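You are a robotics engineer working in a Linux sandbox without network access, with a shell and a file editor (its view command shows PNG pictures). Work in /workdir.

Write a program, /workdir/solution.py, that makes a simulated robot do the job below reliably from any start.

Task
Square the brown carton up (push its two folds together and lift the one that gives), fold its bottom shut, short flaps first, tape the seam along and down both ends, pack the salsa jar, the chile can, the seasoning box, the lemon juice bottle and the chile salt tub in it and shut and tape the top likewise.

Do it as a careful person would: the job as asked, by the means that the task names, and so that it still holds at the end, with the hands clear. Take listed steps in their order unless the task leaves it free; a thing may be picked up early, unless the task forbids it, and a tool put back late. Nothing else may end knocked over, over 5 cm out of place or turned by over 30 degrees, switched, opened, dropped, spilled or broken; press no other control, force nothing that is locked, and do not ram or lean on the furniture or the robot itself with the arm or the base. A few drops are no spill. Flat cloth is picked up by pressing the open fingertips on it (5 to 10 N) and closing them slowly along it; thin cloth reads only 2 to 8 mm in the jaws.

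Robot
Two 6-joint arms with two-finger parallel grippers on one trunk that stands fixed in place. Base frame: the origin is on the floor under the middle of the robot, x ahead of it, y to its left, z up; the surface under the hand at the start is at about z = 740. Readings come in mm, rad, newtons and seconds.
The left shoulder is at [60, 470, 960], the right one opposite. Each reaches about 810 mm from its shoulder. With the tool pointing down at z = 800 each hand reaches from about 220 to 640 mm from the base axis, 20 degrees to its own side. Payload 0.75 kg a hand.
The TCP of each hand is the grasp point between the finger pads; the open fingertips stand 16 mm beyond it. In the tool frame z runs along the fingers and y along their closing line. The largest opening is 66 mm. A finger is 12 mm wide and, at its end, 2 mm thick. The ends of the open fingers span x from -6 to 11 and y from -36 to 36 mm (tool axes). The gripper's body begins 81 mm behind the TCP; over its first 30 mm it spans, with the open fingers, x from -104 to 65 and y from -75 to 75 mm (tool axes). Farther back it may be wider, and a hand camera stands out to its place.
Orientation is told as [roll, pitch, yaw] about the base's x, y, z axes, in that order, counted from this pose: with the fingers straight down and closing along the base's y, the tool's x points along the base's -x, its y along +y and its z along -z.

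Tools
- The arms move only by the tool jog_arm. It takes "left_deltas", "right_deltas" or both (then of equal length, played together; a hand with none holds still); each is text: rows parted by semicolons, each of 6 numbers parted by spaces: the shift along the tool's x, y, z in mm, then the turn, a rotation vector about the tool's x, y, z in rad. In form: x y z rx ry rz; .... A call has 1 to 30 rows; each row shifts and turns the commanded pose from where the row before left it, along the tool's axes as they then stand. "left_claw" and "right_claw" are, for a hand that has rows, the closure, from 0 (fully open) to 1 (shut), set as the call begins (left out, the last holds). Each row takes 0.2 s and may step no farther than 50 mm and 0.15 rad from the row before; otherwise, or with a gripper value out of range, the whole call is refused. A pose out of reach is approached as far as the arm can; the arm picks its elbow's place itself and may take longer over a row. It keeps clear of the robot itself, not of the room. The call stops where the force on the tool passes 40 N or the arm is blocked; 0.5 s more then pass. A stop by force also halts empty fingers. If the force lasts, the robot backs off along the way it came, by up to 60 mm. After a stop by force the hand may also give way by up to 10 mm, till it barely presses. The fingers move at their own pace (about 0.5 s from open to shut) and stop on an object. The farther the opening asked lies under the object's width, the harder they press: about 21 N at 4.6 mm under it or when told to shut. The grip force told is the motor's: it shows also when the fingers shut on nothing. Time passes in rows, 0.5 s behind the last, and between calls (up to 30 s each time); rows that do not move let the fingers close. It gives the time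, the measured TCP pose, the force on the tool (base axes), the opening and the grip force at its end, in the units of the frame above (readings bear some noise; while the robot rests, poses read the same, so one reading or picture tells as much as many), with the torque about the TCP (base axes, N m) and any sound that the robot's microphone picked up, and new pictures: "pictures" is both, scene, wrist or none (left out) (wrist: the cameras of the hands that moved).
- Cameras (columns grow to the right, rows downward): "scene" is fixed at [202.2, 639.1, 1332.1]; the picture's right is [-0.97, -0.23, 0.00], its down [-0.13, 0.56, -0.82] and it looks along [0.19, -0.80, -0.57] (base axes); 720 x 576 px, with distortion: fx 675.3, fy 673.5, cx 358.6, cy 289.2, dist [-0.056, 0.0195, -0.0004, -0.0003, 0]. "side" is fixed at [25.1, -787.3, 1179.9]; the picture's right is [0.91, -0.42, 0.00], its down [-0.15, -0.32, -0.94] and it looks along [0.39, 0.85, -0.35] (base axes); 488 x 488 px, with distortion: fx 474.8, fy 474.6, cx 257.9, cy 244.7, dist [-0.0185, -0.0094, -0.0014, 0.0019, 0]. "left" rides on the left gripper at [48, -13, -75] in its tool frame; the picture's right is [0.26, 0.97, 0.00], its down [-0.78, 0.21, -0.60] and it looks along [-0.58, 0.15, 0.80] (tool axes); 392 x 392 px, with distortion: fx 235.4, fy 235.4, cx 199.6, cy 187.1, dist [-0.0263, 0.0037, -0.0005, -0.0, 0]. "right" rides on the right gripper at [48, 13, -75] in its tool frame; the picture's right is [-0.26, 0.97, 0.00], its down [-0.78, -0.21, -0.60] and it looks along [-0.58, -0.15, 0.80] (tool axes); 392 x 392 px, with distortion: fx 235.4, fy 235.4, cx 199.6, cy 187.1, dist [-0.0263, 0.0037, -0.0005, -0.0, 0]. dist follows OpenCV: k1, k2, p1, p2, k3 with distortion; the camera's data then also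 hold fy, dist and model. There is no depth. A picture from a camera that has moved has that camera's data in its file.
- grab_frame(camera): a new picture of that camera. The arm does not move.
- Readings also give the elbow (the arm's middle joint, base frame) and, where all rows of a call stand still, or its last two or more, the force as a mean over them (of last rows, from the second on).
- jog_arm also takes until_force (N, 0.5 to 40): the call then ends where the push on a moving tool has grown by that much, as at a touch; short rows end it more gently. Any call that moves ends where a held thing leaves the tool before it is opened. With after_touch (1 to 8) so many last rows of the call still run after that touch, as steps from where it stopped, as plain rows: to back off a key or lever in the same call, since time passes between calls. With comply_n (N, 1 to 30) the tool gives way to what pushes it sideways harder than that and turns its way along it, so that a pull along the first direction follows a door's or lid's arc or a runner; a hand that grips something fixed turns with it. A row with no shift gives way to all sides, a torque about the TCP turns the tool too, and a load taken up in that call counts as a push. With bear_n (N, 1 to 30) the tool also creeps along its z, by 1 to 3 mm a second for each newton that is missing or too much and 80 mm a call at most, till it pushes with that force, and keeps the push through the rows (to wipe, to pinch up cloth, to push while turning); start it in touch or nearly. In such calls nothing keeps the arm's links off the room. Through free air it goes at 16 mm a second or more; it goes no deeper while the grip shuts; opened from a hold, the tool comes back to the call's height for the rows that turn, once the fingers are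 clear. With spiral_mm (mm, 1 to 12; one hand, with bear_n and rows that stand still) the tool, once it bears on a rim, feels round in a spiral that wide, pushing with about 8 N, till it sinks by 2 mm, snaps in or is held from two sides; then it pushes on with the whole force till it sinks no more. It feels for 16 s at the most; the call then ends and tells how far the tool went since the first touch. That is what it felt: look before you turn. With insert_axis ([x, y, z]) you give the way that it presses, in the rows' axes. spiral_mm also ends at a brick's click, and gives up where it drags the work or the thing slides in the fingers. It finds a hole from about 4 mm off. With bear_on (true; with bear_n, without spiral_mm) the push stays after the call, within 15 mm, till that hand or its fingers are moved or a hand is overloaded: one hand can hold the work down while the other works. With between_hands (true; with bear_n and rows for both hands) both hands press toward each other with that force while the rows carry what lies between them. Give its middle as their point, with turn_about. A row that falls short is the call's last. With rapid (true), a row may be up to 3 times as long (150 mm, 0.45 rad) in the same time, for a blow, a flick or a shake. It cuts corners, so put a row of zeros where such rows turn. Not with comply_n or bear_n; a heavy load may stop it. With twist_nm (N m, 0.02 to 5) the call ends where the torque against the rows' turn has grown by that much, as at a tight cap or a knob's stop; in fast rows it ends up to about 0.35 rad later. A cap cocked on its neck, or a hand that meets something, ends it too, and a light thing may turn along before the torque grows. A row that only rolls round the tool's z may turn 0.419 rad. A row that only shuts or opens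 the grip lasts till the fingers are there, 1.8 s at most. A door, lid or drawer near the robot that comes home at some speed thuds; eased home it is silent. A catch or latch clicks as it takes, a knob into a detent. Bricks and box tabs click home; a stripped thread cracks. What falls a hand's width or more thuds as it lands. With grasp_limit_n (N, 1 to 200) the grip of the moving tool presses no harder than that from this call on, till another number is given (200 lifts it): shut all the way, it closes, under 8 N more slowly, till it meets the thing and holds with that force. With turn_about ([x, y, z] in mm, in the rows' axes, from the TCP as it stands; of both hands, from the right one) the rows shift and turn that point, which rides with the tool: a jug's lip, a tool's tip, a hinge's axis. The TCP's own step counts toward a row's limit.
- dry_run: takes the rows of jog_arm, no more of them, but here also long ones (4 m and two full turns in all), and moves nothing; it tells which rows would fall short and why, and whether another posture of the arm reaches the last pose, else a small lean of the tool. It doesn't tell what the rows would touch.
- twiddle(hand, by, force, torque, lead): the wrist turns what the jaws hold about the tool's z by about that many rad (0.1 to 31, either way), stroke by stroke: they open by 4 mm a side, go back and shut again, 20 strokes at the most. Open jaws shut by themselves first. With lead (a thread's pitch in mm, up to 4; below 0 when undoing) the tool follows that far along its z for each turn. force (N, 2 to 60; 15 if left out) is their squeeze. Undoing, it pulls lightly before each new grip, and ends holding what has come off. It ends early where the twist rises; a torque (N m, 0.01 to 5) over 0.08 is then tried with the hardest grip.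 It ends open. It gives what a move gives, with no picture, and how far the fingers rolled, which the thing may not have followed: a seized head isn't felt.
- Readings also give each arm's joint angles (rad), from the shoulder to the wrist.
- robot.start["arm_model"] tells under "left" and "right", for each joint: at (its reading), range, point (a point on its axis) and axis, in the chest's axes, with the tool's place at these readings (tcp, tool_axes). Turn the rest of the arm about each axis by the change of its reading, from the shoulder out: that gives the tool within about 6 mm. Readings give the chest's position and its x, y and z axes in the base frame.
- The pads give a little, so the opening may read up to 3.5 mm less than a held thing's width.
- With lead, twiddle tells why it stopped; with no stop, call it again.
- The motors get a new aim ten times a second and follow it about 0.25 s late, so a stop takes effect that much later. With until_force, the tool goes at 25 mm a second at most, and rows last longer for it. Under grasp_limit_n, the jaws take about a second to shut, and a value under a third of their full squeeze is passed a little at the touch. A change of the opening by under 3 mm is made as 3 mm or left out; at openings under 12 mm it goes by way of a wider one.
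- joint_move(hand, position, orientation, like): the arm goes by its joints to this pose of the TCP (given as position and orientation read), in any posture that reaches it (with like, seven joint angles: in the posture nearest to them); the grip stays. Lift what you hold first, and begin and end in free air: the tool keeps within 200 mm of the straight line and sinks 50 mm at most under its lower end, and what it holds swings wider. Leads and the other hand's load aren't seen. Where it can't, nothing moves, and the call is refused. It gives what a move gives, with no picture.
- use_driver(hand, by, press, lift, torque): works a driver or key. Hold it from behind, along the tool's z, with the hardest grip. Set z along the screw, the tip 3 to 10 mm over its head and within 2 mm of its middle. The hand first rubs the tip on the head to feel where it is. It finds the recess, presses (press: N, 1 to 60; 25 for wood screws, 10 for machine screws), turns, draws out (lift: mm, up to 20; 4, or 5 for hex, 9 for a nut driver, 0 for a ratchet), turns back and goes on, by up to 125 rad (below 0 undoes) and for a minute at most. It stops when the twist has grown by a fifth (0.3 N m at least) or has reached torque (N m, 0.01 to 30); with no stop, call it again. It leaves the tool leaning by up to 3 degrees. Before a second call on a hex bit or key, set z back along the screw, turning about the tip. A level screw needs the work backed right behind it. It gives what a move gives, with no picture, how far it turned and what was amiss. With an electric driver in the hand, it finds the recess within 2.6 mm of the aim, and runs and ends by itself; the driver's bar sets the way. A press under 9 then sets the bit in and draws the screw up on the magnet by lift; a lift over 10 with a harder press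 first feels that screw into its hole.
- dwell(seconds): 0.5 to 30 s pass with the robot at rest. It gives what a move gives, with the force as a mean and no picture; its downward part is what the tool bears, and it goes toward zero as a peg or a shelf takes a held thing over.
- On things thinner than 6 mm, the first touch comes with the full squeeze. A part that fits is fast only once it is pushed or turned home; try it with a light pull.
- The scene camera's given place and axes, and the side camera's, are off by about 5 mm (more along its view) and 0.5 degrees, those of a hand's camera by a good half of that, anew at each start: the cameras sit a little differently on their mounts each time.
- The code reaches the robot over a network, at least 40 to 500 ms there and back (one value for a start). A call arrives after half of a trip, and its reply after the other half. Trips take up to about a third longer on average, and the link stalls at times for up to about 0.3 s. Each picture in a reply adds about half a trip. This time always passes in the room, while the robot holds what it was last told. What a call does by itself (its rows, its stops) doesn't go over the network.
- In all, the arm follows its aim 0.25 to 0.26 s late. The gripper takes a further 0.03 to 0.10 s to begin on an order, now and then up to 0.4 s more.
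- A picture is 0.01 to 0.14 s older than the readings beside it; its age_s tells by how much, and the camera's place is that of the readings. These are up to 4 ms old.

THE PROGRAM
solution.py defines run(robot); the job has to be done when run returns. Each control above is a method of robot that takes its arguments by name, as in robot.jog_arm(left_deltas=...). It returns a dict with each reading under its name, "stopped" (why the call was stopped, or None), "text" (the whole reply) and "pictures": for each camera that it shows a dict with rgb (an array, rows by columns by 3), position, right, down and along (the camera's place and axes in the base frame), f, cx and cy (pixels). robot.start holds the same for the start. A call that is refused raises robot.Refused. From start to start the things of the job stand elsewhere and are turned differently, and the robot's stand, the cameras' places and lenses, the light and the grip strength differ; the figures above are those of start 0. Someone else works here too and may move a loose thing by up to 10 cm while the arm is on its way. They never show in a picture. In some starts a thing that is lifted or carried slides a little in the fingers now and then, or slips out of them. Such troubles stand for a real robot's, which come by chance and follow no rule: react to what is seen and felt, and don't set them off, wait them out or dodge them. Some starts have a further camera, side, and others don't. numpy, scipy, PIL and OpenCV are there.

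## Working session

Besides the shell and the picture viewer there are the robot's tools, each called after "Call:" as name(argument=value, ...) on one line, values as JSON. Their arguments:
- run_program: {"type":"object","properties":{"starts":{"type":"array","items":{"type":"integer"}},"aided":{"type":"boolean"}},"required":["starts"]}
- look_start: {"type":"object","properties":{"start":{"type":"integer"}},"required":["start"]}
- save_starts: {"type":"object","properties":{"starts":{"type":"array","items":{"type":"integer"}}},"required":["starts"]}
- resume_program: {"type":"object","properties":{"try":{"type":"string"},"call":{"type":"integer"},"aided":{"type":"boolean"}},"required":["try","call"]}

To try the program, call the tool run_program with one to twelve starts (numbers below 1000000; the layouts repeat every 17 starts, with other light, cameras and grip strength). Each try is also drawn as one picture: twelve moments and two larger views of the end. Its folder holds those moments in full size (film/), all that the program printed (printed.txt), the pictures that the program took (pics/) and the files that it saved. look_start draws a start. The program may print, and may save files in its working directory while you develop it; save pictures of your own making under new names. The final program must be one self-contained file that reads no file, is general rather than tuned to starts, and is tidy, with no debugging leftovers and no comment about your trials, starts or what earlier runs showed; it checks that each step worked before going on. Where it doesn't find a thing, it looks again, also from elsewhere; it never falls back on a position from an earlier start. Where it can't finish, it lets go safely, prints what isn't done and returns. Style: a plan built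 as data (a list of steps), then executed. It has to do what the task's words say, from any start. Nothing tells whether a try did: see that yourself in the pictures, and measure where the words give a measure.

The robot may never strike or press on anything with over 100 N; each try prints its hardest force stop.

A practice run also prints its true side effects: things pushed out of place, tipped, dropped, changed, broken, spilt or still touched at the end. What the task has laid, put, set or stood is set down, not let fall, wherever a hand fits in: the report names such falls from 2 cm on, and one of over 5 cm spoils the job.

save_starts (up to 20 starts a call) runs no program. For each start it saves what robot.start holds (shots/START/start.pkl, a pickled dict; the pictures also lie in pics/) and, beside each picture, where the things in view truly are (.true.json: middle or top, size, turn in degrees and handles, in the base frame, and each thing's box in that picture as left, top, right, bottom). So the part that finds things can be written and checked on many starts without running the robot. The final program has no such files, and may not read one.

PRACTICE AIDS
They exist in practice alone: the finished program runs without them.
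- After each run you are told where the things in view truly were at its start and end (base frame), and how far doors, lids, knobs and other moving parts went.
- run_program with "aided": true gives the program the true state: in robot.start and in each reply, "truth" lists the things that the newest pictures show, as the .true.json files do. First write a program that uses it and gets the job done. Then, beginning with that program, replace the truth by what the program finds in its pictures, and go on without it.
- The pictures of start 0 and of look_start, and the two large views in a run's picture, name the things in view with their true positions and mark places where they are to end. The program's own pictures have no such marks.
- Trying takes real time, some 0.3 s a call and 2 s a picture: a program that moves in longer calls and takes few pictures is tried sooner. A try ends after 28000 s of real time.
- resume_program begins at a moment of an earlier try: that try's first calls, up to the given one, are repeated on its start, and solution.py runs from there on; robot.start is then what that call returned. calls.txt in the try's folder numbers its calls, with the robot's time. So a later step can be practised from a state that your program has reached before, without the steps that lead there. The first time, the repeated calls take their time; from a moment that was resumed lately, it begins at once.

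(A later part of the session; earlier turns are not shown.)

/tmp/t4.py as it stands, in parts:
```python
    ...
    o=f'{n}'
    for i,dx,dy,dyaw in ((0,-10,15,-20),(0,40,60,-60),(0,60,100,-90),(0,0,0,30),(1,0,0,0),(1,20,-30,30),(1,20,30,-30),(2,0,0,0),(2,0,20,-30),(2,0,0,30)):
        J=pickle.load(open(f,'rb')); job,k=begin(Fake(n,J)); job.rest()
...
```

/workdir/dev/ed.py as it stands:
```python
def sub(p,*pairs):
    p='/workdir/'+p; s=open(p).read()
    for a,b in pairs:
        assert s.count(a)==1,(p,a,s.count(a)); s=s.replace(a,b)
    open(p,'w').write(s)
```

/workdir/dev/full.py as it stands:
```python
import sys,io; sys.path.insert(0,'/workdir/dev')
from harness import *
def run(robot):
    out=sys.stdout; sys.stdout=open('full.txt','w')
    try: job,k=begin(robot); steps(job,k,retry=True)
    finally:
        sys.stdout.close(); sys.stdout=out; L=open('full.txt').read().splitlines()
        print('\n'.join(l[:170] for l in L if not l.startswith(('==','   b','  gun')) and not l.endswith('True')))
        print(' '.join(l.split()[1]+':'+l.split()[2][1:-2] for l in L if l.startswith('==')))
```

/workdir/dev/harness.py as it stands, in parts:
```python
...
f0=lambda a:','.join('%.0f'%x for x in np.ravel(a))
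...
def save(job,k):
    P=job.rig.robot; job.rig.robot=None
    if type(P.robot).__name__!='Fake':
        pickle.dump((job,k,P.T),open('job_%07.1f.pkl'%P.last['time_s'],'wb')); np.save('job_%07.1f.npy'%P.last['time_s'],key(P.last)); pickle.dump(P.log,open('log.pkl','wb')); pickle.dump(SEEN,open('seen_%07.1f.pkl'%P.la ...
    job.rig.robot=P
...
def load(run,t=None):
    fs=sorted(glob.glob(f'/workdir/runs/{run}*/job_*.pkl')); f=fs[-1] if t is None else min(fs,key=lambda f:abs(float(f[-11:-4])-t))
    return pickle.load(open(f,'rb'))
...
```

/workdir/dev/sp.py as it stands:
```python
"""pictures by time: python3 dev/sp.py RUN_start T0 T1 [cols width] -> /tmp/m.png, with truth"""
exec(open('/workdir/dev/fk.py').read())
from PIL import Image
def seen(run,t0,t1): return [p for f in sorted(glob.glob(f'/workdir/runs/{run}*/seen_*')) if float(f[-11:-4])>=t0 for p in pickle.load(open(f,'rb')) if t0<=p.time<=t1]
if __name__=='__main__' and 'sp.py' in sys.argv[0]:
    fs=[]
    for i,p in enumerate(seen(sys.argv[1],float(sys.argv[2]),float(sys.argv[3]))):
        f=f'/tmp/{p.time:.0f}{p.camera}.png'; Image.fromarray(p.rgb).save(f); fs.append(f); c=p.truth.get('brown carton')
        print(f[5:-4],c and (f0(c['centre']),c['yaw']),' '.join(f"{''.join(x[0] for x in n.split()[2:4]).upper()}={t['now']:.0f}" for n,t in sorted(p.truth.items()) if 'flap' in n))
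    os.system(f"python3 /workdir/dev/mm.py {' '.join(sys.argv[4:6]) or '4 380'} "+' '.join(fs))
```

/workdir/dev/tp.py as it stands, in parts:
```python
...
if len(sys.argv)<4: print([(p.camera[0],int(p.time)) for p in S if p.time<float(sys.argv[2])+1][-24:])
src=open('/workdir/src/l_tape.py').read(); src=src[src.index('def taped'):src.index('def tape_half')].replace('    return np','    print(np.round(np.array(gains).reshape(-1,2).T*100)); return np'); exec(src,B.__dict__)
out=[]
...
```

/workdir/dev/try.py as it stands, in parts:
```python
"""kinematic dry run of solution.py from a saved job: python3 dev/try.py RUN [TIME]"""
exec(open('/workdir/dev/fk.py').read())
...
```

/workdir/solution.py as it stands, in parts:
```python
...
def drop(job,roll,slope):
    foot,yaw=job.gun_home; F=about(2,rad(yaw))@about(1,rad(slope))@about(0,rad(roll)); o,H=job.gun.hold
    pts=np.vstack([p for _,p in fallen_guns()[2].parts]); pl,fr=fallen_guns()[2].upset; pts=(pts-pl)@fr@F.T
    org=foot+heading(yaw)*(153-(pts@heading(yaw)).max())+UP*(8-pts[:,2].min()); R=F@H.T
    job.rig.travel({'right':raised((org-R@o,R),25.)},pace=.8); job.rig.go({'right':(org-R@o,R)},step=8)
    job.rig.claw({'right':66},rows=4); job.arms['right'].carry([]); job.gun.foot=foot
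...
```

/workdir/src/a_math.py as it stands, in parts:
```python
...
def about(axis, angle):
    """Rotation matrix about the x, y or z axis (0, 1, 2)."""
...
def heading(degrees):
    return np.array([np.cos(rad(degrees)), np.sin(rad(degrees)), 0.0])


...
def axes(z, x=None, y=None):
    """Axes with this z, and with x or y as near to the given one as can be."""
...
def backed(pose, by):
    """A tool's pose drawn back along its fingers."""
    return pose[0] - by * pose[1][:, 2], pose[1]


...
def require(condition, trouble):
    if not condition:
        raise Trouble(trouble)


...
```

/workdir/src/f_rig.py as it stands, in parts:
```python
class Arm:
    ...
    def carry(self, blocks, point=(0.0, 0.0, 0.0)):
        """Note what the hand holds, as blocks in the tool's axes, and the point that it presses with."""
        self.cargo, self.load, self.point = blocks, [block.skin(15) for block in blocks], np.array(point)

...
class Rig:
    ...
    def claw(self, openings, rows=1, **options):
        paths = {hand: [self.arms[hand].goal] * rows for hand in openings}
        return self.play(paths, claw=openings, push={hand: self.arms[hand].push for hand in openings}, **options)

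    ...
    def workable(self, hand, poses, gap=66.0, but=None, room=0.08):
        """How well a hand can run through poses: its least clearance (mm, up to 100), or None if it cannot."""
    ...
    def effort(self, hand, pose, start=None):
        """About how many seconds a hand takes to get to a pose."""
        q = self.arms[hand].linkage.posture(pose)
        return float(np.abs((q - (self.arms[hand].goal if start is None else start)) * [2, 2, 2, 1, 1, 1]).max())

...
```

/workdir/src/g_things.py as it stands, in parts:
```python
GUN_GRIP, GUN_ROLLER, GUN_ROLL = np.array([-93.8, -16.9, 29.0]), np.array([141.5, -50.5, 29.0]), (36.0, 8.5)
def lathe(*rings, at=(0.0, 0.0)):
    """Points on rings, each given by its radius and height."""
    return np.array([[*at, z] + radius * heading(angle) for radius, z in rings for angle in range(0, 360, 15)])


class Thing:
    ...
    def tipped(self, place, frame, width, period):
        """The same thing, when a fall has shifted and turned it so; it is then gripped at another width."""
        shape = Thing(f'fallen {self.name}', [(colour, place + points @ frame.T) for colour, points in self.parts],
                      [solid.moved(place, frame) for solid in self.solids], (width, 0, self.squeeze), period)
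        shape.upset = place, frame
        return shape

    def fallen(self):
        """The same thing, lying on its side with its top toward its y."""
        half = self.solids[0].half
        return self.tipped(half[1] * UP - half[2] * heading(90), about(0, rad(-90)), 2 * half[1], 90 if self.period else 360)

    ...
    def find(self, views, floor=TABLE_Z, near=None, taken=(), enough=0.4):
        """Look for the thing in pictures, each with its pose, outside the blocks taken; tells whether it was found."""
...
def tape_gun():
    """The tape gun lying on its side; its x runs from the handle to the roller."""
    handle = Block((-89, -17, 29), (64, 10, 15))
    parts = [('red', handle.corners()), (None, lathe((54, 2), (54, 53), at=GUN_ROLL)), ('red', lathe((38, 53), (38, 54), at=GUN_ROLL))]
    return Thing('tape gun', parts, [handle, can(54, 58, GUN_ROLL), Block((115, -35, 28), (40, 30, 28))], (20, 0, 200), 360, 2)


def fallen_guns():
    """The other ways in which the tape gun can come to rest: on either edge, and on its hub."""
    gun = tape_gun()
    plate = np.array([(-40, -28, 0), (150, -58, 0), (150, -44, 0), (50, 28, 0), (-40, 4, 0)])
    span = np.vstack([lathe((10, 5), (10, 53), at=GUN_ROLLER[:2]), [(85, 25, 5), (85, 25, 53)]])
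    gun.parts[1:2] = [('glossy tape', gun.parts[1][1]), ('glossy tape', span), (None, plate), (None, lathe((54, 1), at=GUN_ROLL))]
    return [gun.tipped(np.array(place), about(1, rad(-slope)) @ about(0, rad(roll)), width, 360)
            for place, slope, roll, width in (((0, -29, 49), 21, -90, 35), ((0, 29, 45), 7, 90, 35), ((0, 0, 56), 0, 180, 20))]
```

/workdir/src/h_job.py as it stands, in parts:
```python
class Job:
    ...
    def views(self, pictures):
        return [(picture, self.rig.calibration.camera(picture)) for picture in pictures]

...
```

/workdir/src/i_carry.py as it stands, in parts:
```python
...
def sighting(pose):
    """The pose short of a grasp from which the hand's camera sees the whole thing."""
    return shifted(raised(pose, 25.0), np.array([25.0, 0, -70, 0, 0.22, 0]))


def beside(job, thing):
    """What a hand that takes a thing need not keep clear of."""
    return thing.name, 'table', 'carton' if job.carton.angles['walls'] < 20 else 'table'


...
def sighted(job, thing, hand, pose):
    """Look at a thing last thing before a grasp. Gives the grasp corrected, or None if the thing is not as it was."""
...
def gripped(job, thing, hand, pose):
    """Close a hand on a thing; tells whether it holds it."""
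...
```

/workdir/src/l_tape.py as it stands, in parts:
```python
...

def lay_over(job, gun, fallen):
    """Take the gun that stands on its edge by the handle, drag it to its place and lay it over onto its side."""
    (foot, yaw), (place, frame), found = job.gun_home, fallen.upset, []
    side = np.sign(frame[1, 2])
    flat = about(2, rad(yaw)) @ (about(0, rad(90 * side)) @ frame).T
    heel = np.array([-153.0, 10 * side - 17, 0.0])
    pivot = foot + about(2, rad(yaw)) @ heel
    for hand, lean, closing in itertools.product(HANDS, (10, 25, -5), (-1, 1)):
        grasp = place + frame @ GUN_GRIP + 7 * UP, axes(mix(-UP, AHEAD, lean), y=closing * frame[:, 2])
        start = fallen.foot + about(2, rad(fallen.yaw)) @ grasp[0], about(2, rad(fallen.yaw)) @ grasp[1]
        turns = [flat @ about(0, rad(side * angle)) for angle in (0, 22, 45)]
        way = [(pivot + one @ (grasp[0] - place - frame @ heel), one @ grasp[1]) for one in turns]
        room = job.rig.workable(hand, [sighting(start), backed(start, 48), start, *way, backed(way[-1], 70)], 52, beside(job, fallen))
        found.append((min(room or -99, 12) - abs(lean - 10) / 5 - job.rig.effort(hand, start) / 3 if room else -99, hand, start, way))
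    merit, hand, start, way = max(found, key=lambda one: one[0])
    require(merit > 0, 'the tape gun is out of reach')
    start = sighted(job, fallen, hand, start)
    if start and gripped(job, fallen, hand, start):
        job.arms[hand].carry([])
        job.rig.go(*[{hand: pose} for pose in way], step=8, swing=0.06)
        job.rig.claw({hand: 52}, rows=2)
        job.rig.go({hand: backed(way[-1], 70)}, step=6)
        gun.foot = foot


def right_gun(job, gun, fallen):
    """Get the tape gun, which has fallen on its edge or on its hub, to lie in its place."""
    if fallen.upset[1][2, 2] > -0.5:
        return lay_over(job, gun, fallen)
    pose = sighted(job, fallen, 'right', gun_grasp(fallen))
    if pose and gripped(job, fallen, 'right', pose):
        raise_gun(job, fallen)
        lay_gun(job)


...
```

```bash
cd /workdir && cat > /tmp/e.py <<'E'
exec(open('/workdir/dev/ed.py').read())
s=open('src/g_things.py').read(); a=s.index('def fallen_guns')
open('src/g_things.py','w').write(s[:a]+'''def on_edge(side, slope):
    """The shift and turn that stand the gun on its roll, the hub to one side and the nose raised by a slope."""
    frame = about(1, rad(-slope)) @ about(0, rad(-90 * side))
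    return (56 - 2 * side) * UP - frame @ [*GUN_ROLL, 29], frame


def fallen_guns():
    """The other ways in which the tape gun can come to rest: on an edge, or on its hub."""
    gun = tape_gun()
    plate = np.array([(-40, -28, 0), (150, -58, 0), (150, -44, 0), (50, 28, 0), (-40, 4, 0)])
    span = np.vstack([lathe((10, 5), (10, 53), at=GUN_ROLLER[:2]), [(85, 25, 5), (85, 25, 53)]])
    gun.parts[1:2] = [('glossy tape', gun.parts[1][1]), ('glossy tape', span), (None, plate), (None, lathe((54, 1), at=GUN_ROLL))]
    edges = [gun.tipped(*on_edge(side, slope), 35, 360) for side, slope in ((1, 21), (1, -49.5), (-1, 7))]
    return edges + [gun.tipped(56 * UP, about(0, np.pi), 20, 360)]
''')
s=open('src/l_tape.py').read(); a=s.index('def lay_over'); b=s.index('def right_gun')
open('src/l_tape.py','w').write(s[:a]+'''def lay_over(job, gun, fallen):
    """Take the gun that stands on an edge by its handle, lower that, drag the gun to its place and lay it on its side."""
    (foot, yaw), frame, found = job.gun_home, fallen.upset[1], []
    side, here = np.sign(frame[1, 2]), about(2, rad(fallen.yaw))
    rocked = [on_edge(side, slope) for slope in np.linspace(np.degrees(np.arcsin(frame[2, 0])), 14 + 7 * side, 4)]
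    heel, frame = np.array([-153.0, 10 * side - 17, 0.0]), rocked[-1][1]
    rolls = [about(2, rad(yaw + 7 + 14 * side)) @ about(0, rad(side * angle)) for angle in (0, 22, 45)]
    for hand, lean, closing in itertools.product(HANDS, (10, 25, -5), (-1, 1)):
        tool = axes(mix(-UP, AHEAD, lean), y=closing * heading(90))
        way = [(fallen.foot + here @ (shift + tilt @ GUN_GRIP) + 7 * UP, here @ tool) for shift, tilt in rocked]
        way += [(foot + about(2, rad(yaw)) @ heel + roll @ (frame @ (GUN_GRIP - heel) + 7 * UP), roll @ tool) for roll in rolls]
        room = job.rig.workable(hand, [sighting(way[0]), backed(way[0], 48), *way, backed(way[-1], 70)], 52, beside(job, fallen))
        if (room or 0) > 4:
            found.append((min(room, 12) - abs(lean - 10) / 5 - job.rig.effort(hand, way[0]) / 3, hand, way))
    require(found, 'the tape gun is out of reach')
    _, hand, way = max(found, key=lambda one: one[0])
    pose = sighted(job, fallen, hand, way[0])
    if pose and gripped(job, fallen, hand, pose):
        job.arms[hand].carry([])
        job.rig.go(*[{hand: pose} for pose in way[1:]], step=8, swing=0.06)
        job.rig.claw({hand: 52}, rows=2)
        job.rig.go({hand: backed(way[-1], 70)}, step=6)
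        gun.foot = foot


'''+s[b:])
sub('solution.py',("fallen_guns()[2].parts","fallen_guns()[3].parts"),("fallen_guns()[2].upset","fallen_guns()[3].upset"))
sub('/tmp/t4.py',("((0,-10,15,-20),(0,40,60,-60),(0,60,100,-90),(0,0,0,30),(1,0,0,0),(1,20,-30,30),(1,20,30,-30),(2,0,0,0),(2,0,20,-30),(2,0,0,30))","((0,20,5,-20),(0,60,20,-60),(1,50,30,0),(1,80,50,-60),(2,30,0,0),(2,20,-30,30),(3,0,0,0))"),("if i<2","if i<3"))
E
python3 /tmp/e.py; timeout 200 python3 /tmp/t4.py; cat > /tmp/t2.py <<'E'
exec(open('/workdir/dev/sp.py').read().split("if __name__")[0])
for s in fallen_guns(): print(f0(np.vstack([p for _,p in s.parts]).min(0)),f0(np.vstack([p for _,p in s.parts]).max(0)))
for run,tt in (('122_start1',((94,96),(116,119),(596,599))),('123_start1',((83,90),(95,115)))):
    ps=seen(run,80,715); job,k,T=load(run)
    for a,b in tt:
        pics=[p for p in ps if a<=p.time<=b]; o=f'{a} {len(pics)}'
        for s in [tape_gun(),*fallen_guns()]:
            ok=s.find(job.views(pics),TABLE_Z,enough=0.1); o+=f" | {s.score:.2f} {s.score*s.shown**.7:.0f} "+(f"{f0(s.foot[:2])} y{s.yaw:.0f}" if ok else '')
        print(o)
E
timeout 300 python3 /tmp/t2.py
```

```text
357,-383 0 okr okr [the tape gun is out of] okr okr okr okr OK OK OK
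449,-382 1 okr okr okr okr okr okr okr OK OK OK
401,-281 9 okr [the tape gun is out of] [the tape gun is out of] okr okr okr okr OK OK OK
358,-333 12 okr [the tape gun is out of] [the tape gun is out of] okr okr okr okr OK OK OK
408,-330 14 okr [the tape gun is out of] [the tape gun is out of] okr okr okr okr OK OK OK
406,-330 15 okr [the tape gun is out of] okr okr okr okr okr OK OK OK
354,-383 16 okr okr [the tape gun is out of] okr okr okr okr OK OK OK
-189,-29,0 88,25,157
-111,-29,0 125,25,221
-186,-25,-0 122,29,112
-153,-63,2 152,60,56
94 3 | 0.40 89 300,65 y-101 | 0.53 412 415,-319 y-10 | 0.07 31  | 0.21 160 170,-314 y-167 | 0.34 309 383,-294 y10
116 2 | 0.24 136 280,-299 y-26 | 0.60 540 415,-317 y-8 | 0.11 118 353,-329 y30 | 0.69 311 173,-304 y-174 | 0.63 395 388,-309 y3
596 2 | 0.25 36 304,111 y-85 | 0.48 380 417,-320 y-9 | 0.04 39  | 0.33 197 177,-308 y-171 | 0.44 292 392,-299 y8
83 3 | 0.40 87 301,65 y-100 | 0.28 98 557,-137 y-61 | 0.58 373 481,-340 y13 | 0.16 84 285,273 y99 | 0.31 171 489,-74 y-64
95 5 | 0.08 41  | 0.16 108 442,-370 y-91 | 0.60 383 482,-338 y12 | 0.15 118 255,306 y105 | 0.18 124 272,263 y113Traceback (most recent call last):
  File "/tmp/e.py", line 46, in <module>
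    sub('/tmp/t4.py',("((0,-10,15,-20),(0,40,60,-60),(0,60,100,-90),(0,0,0,30),(1,0,0,0),(1,20,-30,30),(1,20,30,-30),(2,0,0,0),(2,0,20,-30),(2,0,0,30))","((0,20,5,-20),(0,60,20,-60),(1,50,30,0),(1,80,50,-60),(2,30,0,0),(2,20,-30,30),(3,0,0,0))"),("if i<2","if i<3"))
    ~~~^^^^^^^^^^^^^^^^^^^^^^^^^^^^^^^^^^^^^^^^^^^^^^^^^^^^^^^^^^^^^^^^^^^^^^^^^^^^^^^^^^^^^^^^^^^^^^^^^^^^^^^^^^^^^^^^^^^^^^^^^^^^^^^^^^^^^^^^^^^^^^^^^^^^^^^^^^^^^^^^^^^^^^^^^^^^^^^^^^^^^^^^^^^^^^^^^^^^^^^^^^^^^^^^^^^^^^^^^^^^^^^^^^^^^^^^^^^^^^^^^^^^^^^^^^^^^^^^^^^
  File "<string>", line 2, in sub
FileNotFoundError: [Errno 2] No such file or directory: '/workdir//tmp/t4.py'
```

Call:
run_program(starts=[1], aided=true)

```text
start 1: the program ran to its end; ended at 481 s after 242 calls; force stops 0; side effects: none; picture: runs/124_start1/film.png
truly, at the start (base frame, mm): brown carton middle [409.0, -49.0, 742.0], turned -110.0 degrees; salsa jar middle [309.0, 146.0, 778.0], turned -176.0 degrees; brown carton inside top [365.0, -33.0, 813.0], turned -110.0 degrees; chile can middle [450.0, 123.0, 770.0], turned -90.0 degrees; seasoning box middle [581.0, -74.0, 779.0], turned 74.0 degrees; lemon juice bottle middle [585.0, 187.0, 782.0], turned 59.0 degrees; chile salt tub middle [597.0, -172.0, 781.0], turned 27.0 degrees; brown carton left bottom flap middle [341.0, 13.0, 748.0], turned to 0.0 degrees (shut 90.0, open 0.0); brown carton front bottom flap middle [325.0, -19.0, 742.0], turned to 0.0 degrees (shut 90.0, open 0.0); brown carton left wall middle [421.0, -16.0, 748.0], turned to 2.0 degrees (shut 90.0, open 0.0); brown carton back wall middle [361.0, -181.0, 751.0], turned to 178.0 degrees (shut 90.0, open 0.0); brown carton right wall middle [349.0, -214.0, 744.0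], turned to 2.0 degrees (shut 90.0, open 0.0); brown carton back top flap middle [445.0, -211.0, 751.0], turned to 0.0 degrees (shut 90.0, open 0.0); brown carton right top flap middle [429.0, -243.0, 744.0], turned to -0.0 degrees (shut 90.0, open 0.0); brown carton back bottom flap middle [278.0, -151.0, 751.0], turned to 0.0 degrees (shut 90.0, open 0.0); brown carton right bottom flap middle [269.0, -185.0, 744.0], turned to -0.0 degrees (shut 90.0, open 0.0)
truly, at the end (base frame, mm): brown carton middle [404.0, -19.0, 742.0], turned -114.0 degrees; salsa jar middle [309.0, 146.0, 778.0], turned -176.0 degrees; brown carton inside top [361.0, 1.0, 813.0], turned -114.0 degrees; chile can middle [450.0, 123.0, 770.0], turned -90.0 degrees; seasoning box middle [581.0, -74.0, 779.0], turned 74.0 degrees; lemon juice bottle middle [585.0, 187.0, 782.0], turned 59.0 degrees; chile salt tub middle [597.0, -172.0, 781.0], turned 27.0 degrees; red tape gun middle [451.0, -366.0, 769.0], turned -7.0 degrees; press lever middle [499.0, -613.0, 751.0], turned -90.0 degrees; pressing plate middle [496.0, -757.0, 762.0], turned -90.0 degrees; brown carton right top flap middle [409.0, -213.0, 744.0], turned to -0.0 degrees (shut 90.0, open 0.0); brown carton back top flap middle [427.0, -183.0, 750.0], turned to 0.1 degrees (shut 90.0, open 0.0); white pit collar middle [541.0, 430.0, 749.0], turned -90.0 degrees; yellow pit collar middle [491.0, 515.0, 749.0], turned -90.0 degrees; brown carton left bottom flap middle [341.0, 48.0, 748.0], turned to 0.0 degrees (shut 90.0, open 0.0); brown carton right wall middle [331.0, -178.0, 744.0], turned to 2.0 degrees (shut 90.0, open 0.0)
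truly, parts that move: brown carton left bottom flap turns from 90 (shut) to 0 (open) degrees: 0 at the start, 0 to 0 on the way, 0 at the end; brown carton front bottom flap turns from 90 (shut) to 0 (open) degrees: 0 at the start, 0 to 0 on the way, 0 at the end; brown carton left wall turns from 90 (shut) to 0 (open) degrees: 2 at the start, 2 to 2 on the way, 2 at the end; brown carton back wall turns from 90 (shut) to 0 (open) degrees: 178 at the start, 178 to 178 on the way, 178 at the end; brown carton right wall turns from 90 (shut) to 0 (open) degrees: 2 at the start, 2 to 2 on the way, 2 at the end; brown carton back top flap turns from 90 (shut) to 0 (open) degrees: 0 at the start, 0 to 0.1 on the way, 0.1 at the end; brown carton right top flap turns from 90 (shut) to 0 (open) degrees: -0 at the start, -0 to -0 on the way, -0 at the end; brown carton back bottom flap turns from 90 (shut) to 0 (open) degrees: 0 at the start, 0 to 0 on the way, 0 at the end
== 0 (37s) 36.8 t=37 C 409,-49,742 y-110 t0 a=2
   b 400,-51,742 y-110 a=2 
== 1 (0s) 36.8 t=37 C 409,-49,742 y-110 t0 a=2
dropped -90 t=82 469,-341,827 y 10.0 tilt 90 handle 421,-350,908 | bel 449,-382,740 5
   right_gun z 0,9,0 478,-338,740 16 0.53
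   after t=136 445,-365,769 y -8.0 tilt 0 handle 350,-370,769 | bel 449,-382,740 125
returned t=163 445,-365,769 y -8.0 tilt 0 handle 350,-370,769 | bel 437,-367,740 -9
dropped 90 t=199 535,-408,786 y 2.0 tilt 90 handle 444,-411,758 | bel 449,-382,740 -8
   right_gun z -0,-9,0 563,-408,740 2 0.60
   after t=241 459,-408,769 y 5.0 tilt 0 handle 367,-434,769 | bel 449,-382,740 -9
returned t=270 459,-408,769 y 5.0 tilt 0 handle 367,-434,769 | bel 451,-409,740 5
dropped 180 t=311 422,-402,789 y -8.0 tilt 90 handle 329,-389,772 | bel 449,-382,740 5
   right_gun z -0,9,0 449,-409,740 -8 0.43
   after t=352 452,-372,769 y -10.0 tilt 0 handle 357,-373,769 | bel 449,-382,740 -100
returned t=380 452,-372,769 y -10.0 tilt 0 handle 357,-373,769 | bel 444,-373,740 -10
dropped 0 t=409 455,-431,789 y 7.0 tilt 90 handle 362,-442,772 | bel 449,-382,740 -10
   right_gun z -0,9,0 482,-428,740 7 0.50
   after t=449 451,-366,769 y -7.0 tilt 0 handle 356,-372,769 | bel 449,-382,740 -101
returned t=476 451,-366,769 y -7.0 tilt 0 handle 356,-372,769 | bel 443,-365,740 -6
```

```bash
cd /workdir && cp solution.py dev/exp_drop.py && cp dev/full.py solution.py
```

```text
(no output)
```

Call:
run_program(starts=[18,19,20,21], aided=true)

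```text
start 18: the program ran to its end; ended at 960 s after 596 calls; force stops 0; side effects: none; picture: runs/125_start18/film.png
truly, at the start (base frame, mm): brown carton middle [409.0, -49.0, 742.0], turned -110.0 degrees; salsa jar middle [309.0, 146.0, 778.0], turned -176.0 degrees; brown carton inside top [365.0, -33.0, 813.0], turned -110.0 degrees; chile can middle [450.0, 123.0, 770.0], turned -90.0 degrees; seasoning box middle [581.0, -74.0, 779.0], turned 74.0 degrees; lemon juice bottle middle [585.0, 187.0, 782.0], turned 59.0 degrees; chile salt tub middle [597.0, -172.0, 781.0], turned 27.0 degrees; brown carton back wall middle [361.0, -181.0, 751.0], turned to 178.0 degrees (shut 90.0, open 0.0); brown carton back bottom flap middle [278.0, -151.0, 751.0], turned to 0.0 degrees (shut 90.0, open 0.0); brown carton right bottom flap middle [269.0, -185.0, 744.0], turned to -0.0 degrees (shut 90.0, open 0.0); brown carton right wall middle [349.0, -214.0, 744.0], turned to 2.0 degrees (shut 90.0, open 0.0); brown carton front bottom flap middle [325.0, -19.0, 742.0], turned to 0.0 degrees (shut 90.0, open 0.0); brown carton back top flap middle [445.0, -211.0, 751.0], turned to 0.0 degrees (shut 90.0, open 0.0); brown carton left bottom flap middle [341.0, 13.0, 748.0], turned to 0.0 degrees (shut 90.0, open 0.0); brown carton left wall middle [421.0, -16.0, 748.0], turned to 2.0 degrees (shut 90.0, open 0.0); brown carton right top flap middle [429.0, -243.0, 744.0], turned to -0.0 degrees (shut 90.0, open 0.0)
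truly, at the end (base frame, mm): brown carton middle [396.0, -3.0, 795.0], turned -93.0 degrees; chile can middle [293.0, 50.0, 777.0], turned -75.0 degrees; brown carton left top flap middle [328.0, 71.0, 844.0], turned to 89.9 degrees (shut 90.0, open 0.0); brown carton back top flap middle [288.0, 0.0, 848.0], turned to 90.2 degrees (shut 90.0, open 0.0); brown carton front top flap middle [360.0, -1.0, 848.0], turned to 90.2 degrees (shut 90.0, open 0.0); brown carton right top flap middle [319.0, -71.0, 844.0], turned to 89.9 degrees (shut 90.0, open 0.0); brown carton right wall middle [318.0, -107.0, 795.0], turned to 88.7 degrees (shut 90.0, open 0.0); brown carton left wall middle [329.0, 106.0, 795.0], turned to 88.7 degrees (shut 90.0, open 0.0); red tape gun middle [456.0, -380.0, 769.0], turned 5.0 degrees; brown carton back wall middle [252.0, 2.0, 795.0], turned to 91.3 degrees (shut 90.0, open 0.0)
truly, parts that move: brown carton back wall turns from 90 (shut) to 0 (open) degrees: 178 at the start, 45 to 178 on the way, 91.3 at the end; brown carton back bottom flap turns from 90 (shut) to 0 (open) degrees: 0 at the start, -15.5 to 90.3 on the way, 90.1 at the end; brown carton right bottom flap turns from 90 (shut) to 0 (open) degrees: -0 at the start, -0 to 161.6 on the way, 89.8 at the end; brown carton right wall turns from 90 (shut) to 0 (open) degrees: 2 at the start, 2 to 135 on the way, 88.7 at the end; brown carton front bottom flap turns from 90 (shut) to 0 (open) degrees: 0 at the start, 0 to 90.3 on the way, 90.1 at the end; brown carton back top flap turns from 90 (shut) to 0 (open) degrees: 0 at the start, -2.6 to 90.4 on the way, 90.2 at the end; brown carton left bottom flap turns from 90 (shut) to 0 (open) degrees: 0 at the start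, 0 to 160.6 on the way, 89.8 at the end; brown carton left wall turns from 90 (shut) to 0 (open) degrees: 2 at the start, 2 to 135 on the way, 88.7 at the end
   739.3 right hand out of reach, approached as far as the arm can: row 3 (row 3: the arm would meet the robot's body; short by 3.0 mm and 0.0 rad)
   740.1 right hand out of reach, approached as far as the arm can: row 1 (row 1: the arm would meet the robot's body; short by 8.0 mm and 0.0 rad)
  !! l_tape:235, in tape_half / k_fold:137, in centre / k_fold:110, in slide / k_fold:110, in <genexpr> / k_fold:101, in cage / f_rig:183, in go / f_rig:150, in play / 
  !! t=740 C 230,-1,795 y89 t90 a=89 BT=48 FT=42 LT=87 RT=88 jar 341,45,785 can 335,-49,777 box 282,-1,783 bottle 257,60,789 tub 263,-56,788
Trouble in the step "tape half of the top": a hand fell short of a pose
0:38 1:0 2:50 3:27 4:25 5:20 6:23 7:20 8:33 9:18 10:17 11:82 12:35 13:86 14:26 15:11 16:30 17:35 18:32 19:36 20:37 21:14 22:26 23:15 24:107 25:35 26:83 27:0

start 19: the program ran to its end; ended at 942 s after 599 calls; force stops 0; side effects: none; picture: runs/125_start19/film.png
truly, at the start (base frame, mm): brown carton middle [353.0, 27.0, 742.0], turned -124.0 degrees; salsa jar middle [289.0, 231.0, 778.0], turned -88.0 degrees; brown carton inside top [313.0, 53.0, 813.0], turned -124.0 degrees; chile can middle [495.0, 304.0, 770.0], turned 64.0 degrees; seasoning box middle [411.0, 231.0, 779.0], turned 68.0 degrees; lemon juice bottle middle [545.0, -5.0, 782.0], turned -122.0 degrees; chile salt tub middle [498.0, -131.0, 781.0], turned -167.0 degrees; brown carton left bottom flap middle [302.0, 103.0, 748.0], turned to 0.0 degrees (shut 90.0, open 0.0); brown carton back wall middle [274.0, -89.0, 751.0], turned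 to 178.0 degrees (shut 90.0, open 0.0); brown carton left wall middle [372.0, 56.0, 748.0], turned to 2.0 degrees (shut 90.0, open 0.0); brown carton front bottom flap middle [279.0, 77.0, 742.0], turned to 0.0 degrees (shut 90.0, open 0.0); brown carton back bottom flap middle [201.0, -40.0, 751.0], turned to 0.0 degrees (shut 90.0, open 0.0); brown carton back top flap middle [348.0, -139.0, 751.0], turned to 0.0 degrees (shut 90.0, open 0.0); brown carton left top flap middle [443.0, 9.0, 748.0], turned to 0.0 degrees (shut 90.0, open 0.0); brown carton front top flap middle [426.0, -23.0, 742.0], turned to 0.0 degrees (shut 90.0, open 0.0); red tape gun middle [356.0, -283.0, 769.0], turned 5.0 degrees
truly, at the end (base frame, mm): brown carton middle [390.0, 0.0, 795.0], turned -92.0 degrees; brown carton left top flap middle [321.0, 74.0, 844.0], turned to 90.0 degrees (shut 90.0, open 0.0); brown carton back top flap middle [282.0, 4.0, 848.0], turned to 90.3 degrees (shut 90.0, open 0.0); brown carton front top flap middle [354.0, 2.0, 848.0], turned to 90.3 degrees (shut 90.0, open 0.0); brown carton right top flap middle [315.0, -68.0, 844.0], turned to 90.0 degrees (shut 90.0, open 0.0); brown carton left wall middle [323.0, 110.0, 795.0], turned to 89.5 degrees (shut 90.0, open 0.0); red tape gun middle [353.0, -282.0, 769.0], turned 4.0 degrees; brown carton right wall middle [314.0, -104.0, 795.0], turned to 89.5 degrees (shut 90.0, open 0.0); brown carton back wall middle [246.0, 5.0, 795.0], turned to 90.5 degrees (shut 90.0, open 0.0); brown carton back bottom flap middle [282.0, 4.0, 742.0], turned to 90.0 degrees (shut 90.0, open 0.0); press lever middle [399.0, -513.0, 751.0], turned -90.0 degrees; tall press post middle [230.0, -581.0, 790.0],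 turned -90.0 degrees; short press post middle [230.0, -629.0, 778.0], turned -90.0 degrees
truly, parts that move: brown carton left bottom flap turns from 90 (shut) to 0 (open) degrees: 0 at the start, 0 to 161.9 on the way, 89.7 at the end; brown carton back wall turns from 90 (shut) to 0 (open) degrees: 178 at the start, 45 to 178 on the way, 90.5 at the end; brown carton left wall turns from 90 (shut) to 0 (open) degrees: 2 at the start, 2 to 135 on the way, 89.5 at the end; brown carton front bottom flap turns from 90 (shut) to 0 (open) degrees: 0 at the start, 0 to 90.3 on the way, 90 at the end; brown carton back bottom flap turns from 90 (shut) to 0 (open) degrees: 0 at the start, -14.8 to 90.3 on the way, 90 at the end; brown carton back top flap turns from 90 (shut) to 0 (open) degrees: 0 at the start, -3 to 90.4 on the way, 90.3 at the end; brown carton left top flap turns from 90 (shut) to 0 (open) degrees: 0 at the start, -49.3 to 97.1 on the way, 90 at the end; brown carton front top flap turns from 90 (shut) to 0 (open) degrees: 0 at the start, 0 to 90.3 on the way, 90.3 at the end
  STOP 523.3 stopped in row 8 (left hand): the force on the tool changed by as much as was asked; the commanded pose now lies on the row's line, as far along as th
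  STOP 589.0 stopped in row 6 (left hand): the force on the tool changed by as much as was asked; the commanded pose now lies on the row's line, as far along as th
  STOP 629.0 stopped in row 8 (right hand): the force on the tool changed by as much as was asked; the commanded pose now lies on the row's line, as far along as t
  fit t=843 0.31 n262 False
0:36 1:0 2:48 3:22 4:24 5:21 6:24 7:20 8:32 9:18 10:16 11:83 12:35 13:83 14:25 15:11 16:32 17:30 18:35 19:42 20:31 21:15 22:26 23:15 24:83 25:48 26:84 27:0

start 20: the program ran to its end; ended at 1189 s after 615 calls; force stops 0; side effects: none; picture: runs/125_start20/film.png
truly, at the start (base frame, mm): brown carton middle [404.0, 55.0, 742.0], turned -89.0 degrees; salsa jar middle [427.0, 267.0, 778.0], turned -60.0 degrees; brown carton inside top [357.0, 54.0, 813.0], turned -89.0 degrees; chile can middle [629.0, 299.0, 770.0], turned -127.0 degrees; seasoning box middle [587.0, 184.0, 779.0], turned -15.0 degrees; lemon juice bottle middle [598.0, 68.0, 782.0], turned 70.0 degrees; chile salt tub middle [601.0, -116.0, 781.0], turned -91.0 degrees; brown carton back bottom flap middle [317.0, -87.0, 751.0], turned to 0.0 degrees (shut 90.0, open 0.0); brown carton back wall middle [406.0, -85.0, 751.0], turned to 178.0 degrees (shut 90.0, open 0.0); brown carton right bottom flap middle [322.0, -122.0, 744.0], turned to -0.0 degrees (shut 90.0, open 0.0); brown carton right wall middle [407.0, -121.0, 744.0], turned to 2.0 degrees (shut 90.0, open 0.0); brown carton front bottom flap middle [315.0, 53.0, 742.0], turned to 0.0 degrees (shut 90.0, open 0.0); brown carton left bottom flap middle [318.0, 88.0, 748.0], turned to 0.0 degrees (shut 90.0, open 0.0); brown carton back top flap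 middle [495.0, -84.0, 751.0], turned to 0.0 degrees (shut 90.0, open 0.0); brown carton left wall middle [403.0, 90.0, 748.0], turned to 2.0 degrees (shut 90.0, open 0.0); brown carton right top flap middle [492.0, -119.0, 744.0], turned to -0.0 degrees (shut 90.0, open 0.0)
truly, at the end (base frame, mm): brown carton middle [385.0, -2.0, 795.0], turned -94.0 degrees; salsa jar middle [274.0, 49.0, 785.0], turned 96.0 degrees; chile can middle [272.0, -42.0, 777.0], turned 69.0 degrees; seasoning box middle [340.0, -6.0, 782.0], turned -4.0 degrees; lemon juice bottle middle [351.0, -62.0, 789.0], turned 96.0 degrees; chile salt tub middle [354.0, 55.0, 788.0], turned -124.0 degrees; brown carton left top flap middle [319.0, 72.0, 844.0], turned to 90.0 degrees (shut 90.0, open 0.0); brown carton back top flap middle [277.0, 2.0, 848.0], turned to 90.2 degrees (shut 90.0, open 0.0); brown carton front top flap middle [350.0, 0.0, 848.0], turned to 90.3 degrees (shut 90.0, open 0.0); brown carton right top flap middle [308.0, -70.0, 844.0], turned to 90.0 degrees (shut 90.0, open 0.0); brown carton right wall middle [306.0, -105.0, 795.0], turned to 88.5 degrees (shut 90.0, open 0.0); brown carton left wall middle [321.0, 108.0, 795.0], turned to 88.5 degrees (shut 90.0, open 0.0); red tape gun middle [411.0, -280.0, 769.0], turned 5.0 degrees; brown carton back wall middle [242.0, 4.0, 795.0], turned to 91.5 degrees (shut 90.0, open 0.0); brown carton back bottom flap middle [277.0, 2.0, 742.0], turned to 90.0 degrees (shut 90.0, open 0.0); tall press post middle [280.0, -581.0, 790.0], turned -90.0 degrees
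truly, parts that move: brown carton back bottom flap turns from 90 (shut) to 0 (open) degrees: 0 at the start, -16 to 90.3 on the way, 90 at the end; brown carton back wall turns from 90 (shut) to 0 (open) degrees: 178 at the start, 45 to 178 on the way, 91.5 at the end; brown carton right bottom flap turns from 90 (shut) to 0 (open) degrees: -0 at the start, -0 to 161 on the way, 89.8 at the end; brown carton right wall turns from 90 (shut) to 0 (open) degrees: 2 at the start, 2 to 135 on the way, 88.5 at the end; brown carton front bottom flap turns from 90 (shut) to 0 (open) degrees: 0 at the start, 0 to 90.3 on the way, 90.3 at the end; brown carton left bottom flap turns from 90 (shut) to 0 (open) degrees: 0 at the start, 0 to 161.1 on the way, 89.8 at the end; brown carton back top flap turns from 90 (shut) to 0 (open) degrees: 0 at the start, -2.5 to 90.3 on the way, 90.2 at the end; brown carton left wall turns from 90 (shut) to 0 (open) degrees: 2 at the start, 2 to 135 on the way, 88.5 at the end

0:49 1:0 2:63 3:45 4:29 5:23 6:28 7:24 8:40 9:22 10:19 11:100 12:40 13:101 14:30 15:14 16:38 17:64 18:45 19:48 20:42 21:17 22:33 23:18 24:115 25:40 26:100 27:0

start 21: the program ran to its end; ended at 1130 s after 636 calls; force stops 0; side effects: none; picture: runs/125_start21/film.png
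truly, at the start (base frame, mm): brown carton middle [324.0, -75.0, 742.0], turned -84.0 degrees; salsa jar middle [461.0, 183.0, 778.0], turned 30.0 degrees; brown carton inside top [277.0, -81.0, 813.0], turned -84.0 degrees; chile can middle [288.0, 139.0, 770.0], turned 96.0 degrees; seasoning box middle [501.0, 21.0, 779.0], turned -35.0 degrees; lemon juice bottle middle [496.0, -118.0, 782.0], turned -69.0 degrees; chile salt tub middle [516.0, -221.0, 781.0], turned 165.0 degrees; brown carton left wall middle [320.0, -40.0, 748.0], turned to 2.0 degrees (shut 90.0, open 0.0); brown carton left top flap middle [405.0, -31.0, 748.0], turned to 0.0 degrees (shut 90.0, open 0.0); brown carton back wall middle [340.0, -214.0, 751.0], turned to 178.0 degrees (shut 90.0, open 0.0); brown carton right wall middle [344.0, -250.0, 744.0], turned to 2.0 degrees (shut 90.0, open 0.0); brown carton back bottom flap middle [251.0, -224.0, 751.0], turned to 0.0 degrees (shut 90.0, open 0.0); brown carton back top flap middle [428.0, -205.0, 751.0], turned to 0.0 degrees (shut 90.0, open 0.0); brown carton left bottom flap middle [236.0, -50.0, 748.0], turned to 0.0 degrees (shut 90.0, open 0.0); brown carton right bottom flap middle [259.0, -259.0, 744.0], turned to -0.0 degrees (shut 90.0, open 0.0); brown carton right top flap middle [428.0, -240.0, 744.0], turned to -0.0 degrees (shut 90.0, open 0.0)
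truly, at the end (base frame, mm): brown carton middle [386.0, -6.0, 795.0], turned -96.0 degrees; seasoning box middle [338.0, -6.0, 782.0], turned -6.0 degrees; chile salt tub middle [357.0, 53.0, 788.0], turned 160.0 degrees; brown carton left top flap middle [322.0, 70.0, 844.0], turned to 90.0 degrees (shut 90.0, open 0.0); brown carton back top flap middle [278.0, 0.0, 848.0], turned to 90.3 degrees (shut 90.0, open 0.0); brown carton front top flap middle [350.0, -3.0, 848.0], turned to 90.3 degrees (shut 90.0, open 0.0); brown carton right top flap middle [306.0, -72.0, 844.0], turned to 90.0 degrees (shut 90.0, open 0.0); red tape gun middle [359.0, -383.0, 769.0], turned 7.0 degrees; brown carton left wall middle [324.0, 105.0, 795.0], turned to 88.4 degrees (shut 90.0, open 0.0); brown carton right wall middle [304.0, -108.0, 795.0], turned to 88.4 degrees (shut 90.0, open 0.0); brown carton back wall middle [242.0, 4.0, 795.0], turned to 91.6 degrees (shut 90.0, open 0.0); carton leaflet middle [693.0, -56.0, 873.0], turned -84.0 degrees; press lever middle [399.0, -613.0, 751.0], turned -90.0 degrees; bamboo stake middle [592.0, 370.0, 852.0], turned -90.0 degrees
truly, parts that move: brown carton left wall turns from 90 (shut) to 0 (open) degrees: 2 at the start, 2 to 135 on the way, 88.4 at the end; brown carton left top flap turns from 90 (shut) to 0 (open) degrees: 0 at the start, -49.7 to 99.4 on the way, 90 at the end; brown carton back wall turns from 90 (shut) to 0 (open) degrees: 178 at the start, 45 to 178 on the way, 91.6 at the end; brown carton right wall turns from 90 (shut) to 0 (open) degrees: 2 at the start, 2 to 135 on the way, 88.4 at the end; brown carton back bottom flap turns from 90 (shut) to 0 (open) degrees: 0 at the start, -13.9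 to 90.3 on the way, 90.1 at the end; brown carton back top flap turns from 90 (shut) to 0 (open) degrees: 0 at the start, -2.2 to 90.4 on the way, 90.3 at the end; brown carton left bottom flap turns from 90 (shut) to 0 (open) degrees: 0 at the start, 0 to 161.6 on the way, 89.8 at the end; brown carton right bottom flap turns from 90 (shut) to 0 (open) degrees: -0 at the start, -0 to 161.6 on the way, 89.8 at the end
   889.7 right hand out of reach, approached as far as the arm can: row 4 (row 4: the arm would meet the robot's body; short by 14.0 mm and 0.0 rad)
  !! l_tape:235, in tape_half / k_fold:137, in centre / k_fold:110, in slide / k_fold:110, in <genexpr> / k_fold:100, in cage / f_rig:183, in go / f_rig:150, in play / 
  !! t=890 C 221,0,795 y86 t90 a=88 BT=52 FT=45 LT=88 RT=88 jar 334,41,785 can 329,-51,777 box 270,1,783 bottle 256,55,789 tub 252,-58,788
Trouble in the step "tape half of the top": a hand fell short of a pose
0:44 1:0 2:103 3:42 4:27 5:23 6:27 7:22 8:36 9:20 10:19 11:92 12:37 13:93 14:27 15:14 16:34 17:39 18:40 19:40 20:42 21:16 22:28 23:22 24:119 25:37 26:88 27:0
```

```bash
cd /workdir; sed -n 60,145p src/k_fold.py; grep -h "^== 2[2-4]" -A1 runs/125_start18/full.txt runs/125_start21/full.txt runs/125_start19/full.txt | cut -c1-120; ls runs/125_start18/film
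```

```text
    along, back = (unit(level(carton.frame[:, k])) for k in (0, 2))
    sides = corner[:, None] * [along, mix(along, back, carton.angles['walls'])]
    out, depth = unit(sides[0] + sides[1]), 27 * norm(sides[0] + sides[1]) / norm(sides[0] - sides[1])
    point = carton.middle + [LONG / 2, SHORT / 2] @ sides + (off + 8 - depth) * out + (24 + rise) * UP
    return tip_at(point, axes(mix(-UP, -out, lean), x=camera * out))


def cage(job, swing, walls, corners):
    """Cage the standing carton by two opposite corners and lead it to the bench, turning it and bending its walls.

    Tells whether its corners were in reach. A low carton that ends lengthwise is kept farther from the ledge.
    """
    rig, carton = job.rig, job.carton
    goal = BENCH + 16 * (carton.middle[2] < LEDGE_Z) * abs(heading(bearing(carton.frame[:, 0]) + swing)[0]) * AHEAD
    stages = [Carton(carton.middle + share * level(goal - carton.middle), about(2, rad(swing * share)) @ carton.frame,
                     {**carton.angles, 'walls': angle}) for share, angle in zip(np.linspace(0, 1, len(walls)), walls)]
    first, last = stages[0], stages[-1]
    shut = min(carton.angles[flap] for flap in long_flaps(carton).values()) > 70

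    def way(corner, style):
        return ([straddling(first, corner, style, 45, 45), straddling(first, corner, style, 14)]
                + [straddling(stage, corner, style, -4) for stage in stages]
                + [straddling(last, corner, style, 12, 8), straddling(last, corner, style, 45, 55)])

    def best_way(hand, corner):
        ways = [way(corner, style) for style in itertools.product((28, 40) if shut else (50, 60), (-1, 1))]
        rooms = [min(rig.workable(hand, poses, 54, ['carton']) or -100, 25) - rig.effort(hand, poses[0]) / 2
                 if rig.posture(hand, poses[0]) is not None else -100 for poses in ways]
        return max(rooms), ways[int(np.argmax(rooms))]

    choices = [(-100, None)]
    for corner in np.array(corners):
        leftward = np.mean([straddling(stage, corner, (0, 1), 0)[0][1] - stage.middle[1] for stage in stages])
        if leftward > 40:
            (left, lefts), (right, rights) = best_way('left', corner), best_way('right', -corner)
            choices.append((min(left, right) + leftward / 20, [dict(zip(HANDS, poses)) for poses in zip(lefts, rights)]))
    room, stations = max(choices, key=lambda choice: choice[0])
    if room < -10:
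        return False
    rig.travel(stations[0], claw=dict.fromkeys(HANDS, 54))
    rig.go(stations[1], step=14)
    rig.go(stations[2], *stations[2:-2], step=9)
    rig.go(*stations[-2:], step=16)
    job.believe(last)
    return True


def slide(job, swing):
    """Lead the standing carton to the bench and turn it by a swing, or by as much of it as the hands reach."""
    corners, walls = list(itertools.product((-1, 1), repeat=2)), [job.carton.angles['walls']] * 7
    require(any(cage(job, share * swing, walls, corners) for share in (1, 0.85, 0.6, 0.3, 0.15, 0)), 'the carton is out of reach')
    job.observe()


def true_up(job):
    """Squeeze the sharp corners of the standing carton together until it rests square."""
    for peak in (118, 126, 132, None):
        begin = job.carton.angles['walls']
        if begin > 84:
            return
        require(peak, 'the standing carton does not stay square')
        swing = wrap(-85 - bearing(job.carton.frame[:, 0]), 180)
        if abs(swing) > 20:
            slide(job, swing)
            swing = wrap(-85 - bearing(job.carton.frame[:, 0]), 180)
        walls = [begin, begin + 10, 100, 112, peak, peak, peak, 112, 100, 86]
        require(cage(job, swing, walls, [(1, 1), (-1, -1)]), 'the sharp corners of the carton are out of reach')
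        job.observe({'walls': (60, 104)})


def centre(job, end=None):
    """Bring the standing carton to the bench with its seam across, and with a given end or the nearest at the right."""
    end = end or right_end(job.carton)
    for attempt in range(8):
        swing = wrap(-90 - bearing(end * job.carton.frame[:, 0]))
        if np.abs((BENCH - job.carton.middle)[:2] / [22, 50]).max() < 1 and abs(swing) < 8:
            return
        slide(job, swing if abs(swing) < 110 else swing % 360 / 2 if abs(swing) > 150 else swing / 2)
    raise Trouble('the carton could not be slid into place')


def turn_round(job):
    """Turn the standing carton until the end that has no tape yet is at the right."""
    centre(job, -job.taped_end)


== 22 (26s) 719.2 t=719 C 230,0,795 y89 t90 a=89 BT=44 LT=85 RT=87 jar 341,45,785 can 335,-48,777 box 282,-1,783 bottle 
   b 221,-1,797 y89 a=88 BT=43 FT=16 LT=84 RT=86
== 23 (15s) 733.9 t=734 C 230,-1,795 y89 t90 a=89 BT=48 FT=42 LT=87 RT=88 jar 341,45,785 can 335,-49,777 box 282,-1,783 
   b 217,-1,797 y89 a=88 BT=46 FT=45 LT=84 RT=86
--
== 24 (107s) 841.3 t=841 C 231,9,795 y90 t90 a=89 BT=90 FT=90 LT=90 RT=90 can 336,-37,777
   b 221,8,797 y90 a=88 BT=90 FT=90 LT=91 RT=91
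--
== 22 (28s) 861.8 t=862 C 221,0,795 y86 t90 a=88 BT=44 LT=85 RT=88 jar 334,41,785 can 329,-51,777 box 269,1,783 bottle 2
   b 220,-1,797 y86 a=88 BT=45 LT=84 RT=87
== 23 (22s) 883.6 t=884 C 221,0,795 y86 t90 a=88 BT=52 FT=45 LT=88 RT=88 jar 334,41,785 can 329,-51,777 box 270,1,783 bo
   b 218,-1,797 y86 a=88 BT=51 FT=46 LT=84 RT=87
--
== 24 (119s) 1002.9 t=1003 C 221,0,795 y86 t90 a=88 BT=90 FT=90 LT=90 RT=90 box 270,1,782 tub 252,-58,788
   b 219,-2,797 y86 a=88 BT=90 FT=90 LT=91 RT=91
--
== 22 (26s) 710.1 t=710 C 231,0,795 y88 t90 a=90 BT=43 LT=86 RT=86 jar 343,-46,785 can 344,44,777 box 280,3,783 bottle 2
   b 228,-3,797 y88 a=89 BT=44 FT=16 LT=85 RT=85
== 23 (15s) 725.4 t=725 C 231,0,795 y88 t90 a=90 BT=48 FT=43 LT=86 RT=87 jar 343,-46,785 can 344,44,777 box 280,3,783 bo
   b 225,-3,797 y87 a=89 BT=46 FT=45 LT=85 RT=85
== 24 (83s) 808.7 t=809 C 231,1,795 y88 t90 a=90 BT=90 FT=90 LT=90 RT=90 jar 343,-46,785 can 344,44,777 box 280,3,782 bo
   b 227,-6,797 y87 a=89 BT=90 FT=90 LT=91 RT=91
00_0s.png
01_70s.png
02_114s.png
03_197s.png
04_337s.png
05_498s.png
06_539s.png
07_641s.png
08_735s.png
09_842s.png
10_925s.png
11_960s.png
```

```bash
cd /workdir && cat > dev/ends.py <<'E'
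"""last three hand pictures and last film frame of runs -> /tmp/m.png"""
import sys,glob
from PIL import Image
rows=[]
for d in sorted(x for a in sys.argv[1:] for x in glob.glob(f'/workdir/runs/{a}*')):
    fs=sorted(glob.glob(d+'/pics/*.png'),key=lambda x:int(x.split('/')[-1].split('_')[0]))
    hand=[f for f in fs if 'left' in f[-12:] or 'right' in f[-12:]][-3:]
    rows.append([Image.open(f).convert('RGB') for f in hand+sorted(glob.glob(d+'/film/*.png'))[-2:]]); print(d[14:],end=' ')
H=230; rows=[[i.resize((i.width*H//i.height,H)) for i in r] for r in rows]
m=Image.new('RGB',(max(sum(i.width for i in r) for r in rows),H*len(rows)))
for y,r in enumerate(rows):
    x=0
    for i in r: m.paste(i,(x,y*H)); x+=i.width
m.save('/tmp/m.png')
E
python3 dev/ends.py 125
```

```text
125_start18 125_start19 125_start20 125_start21 
```

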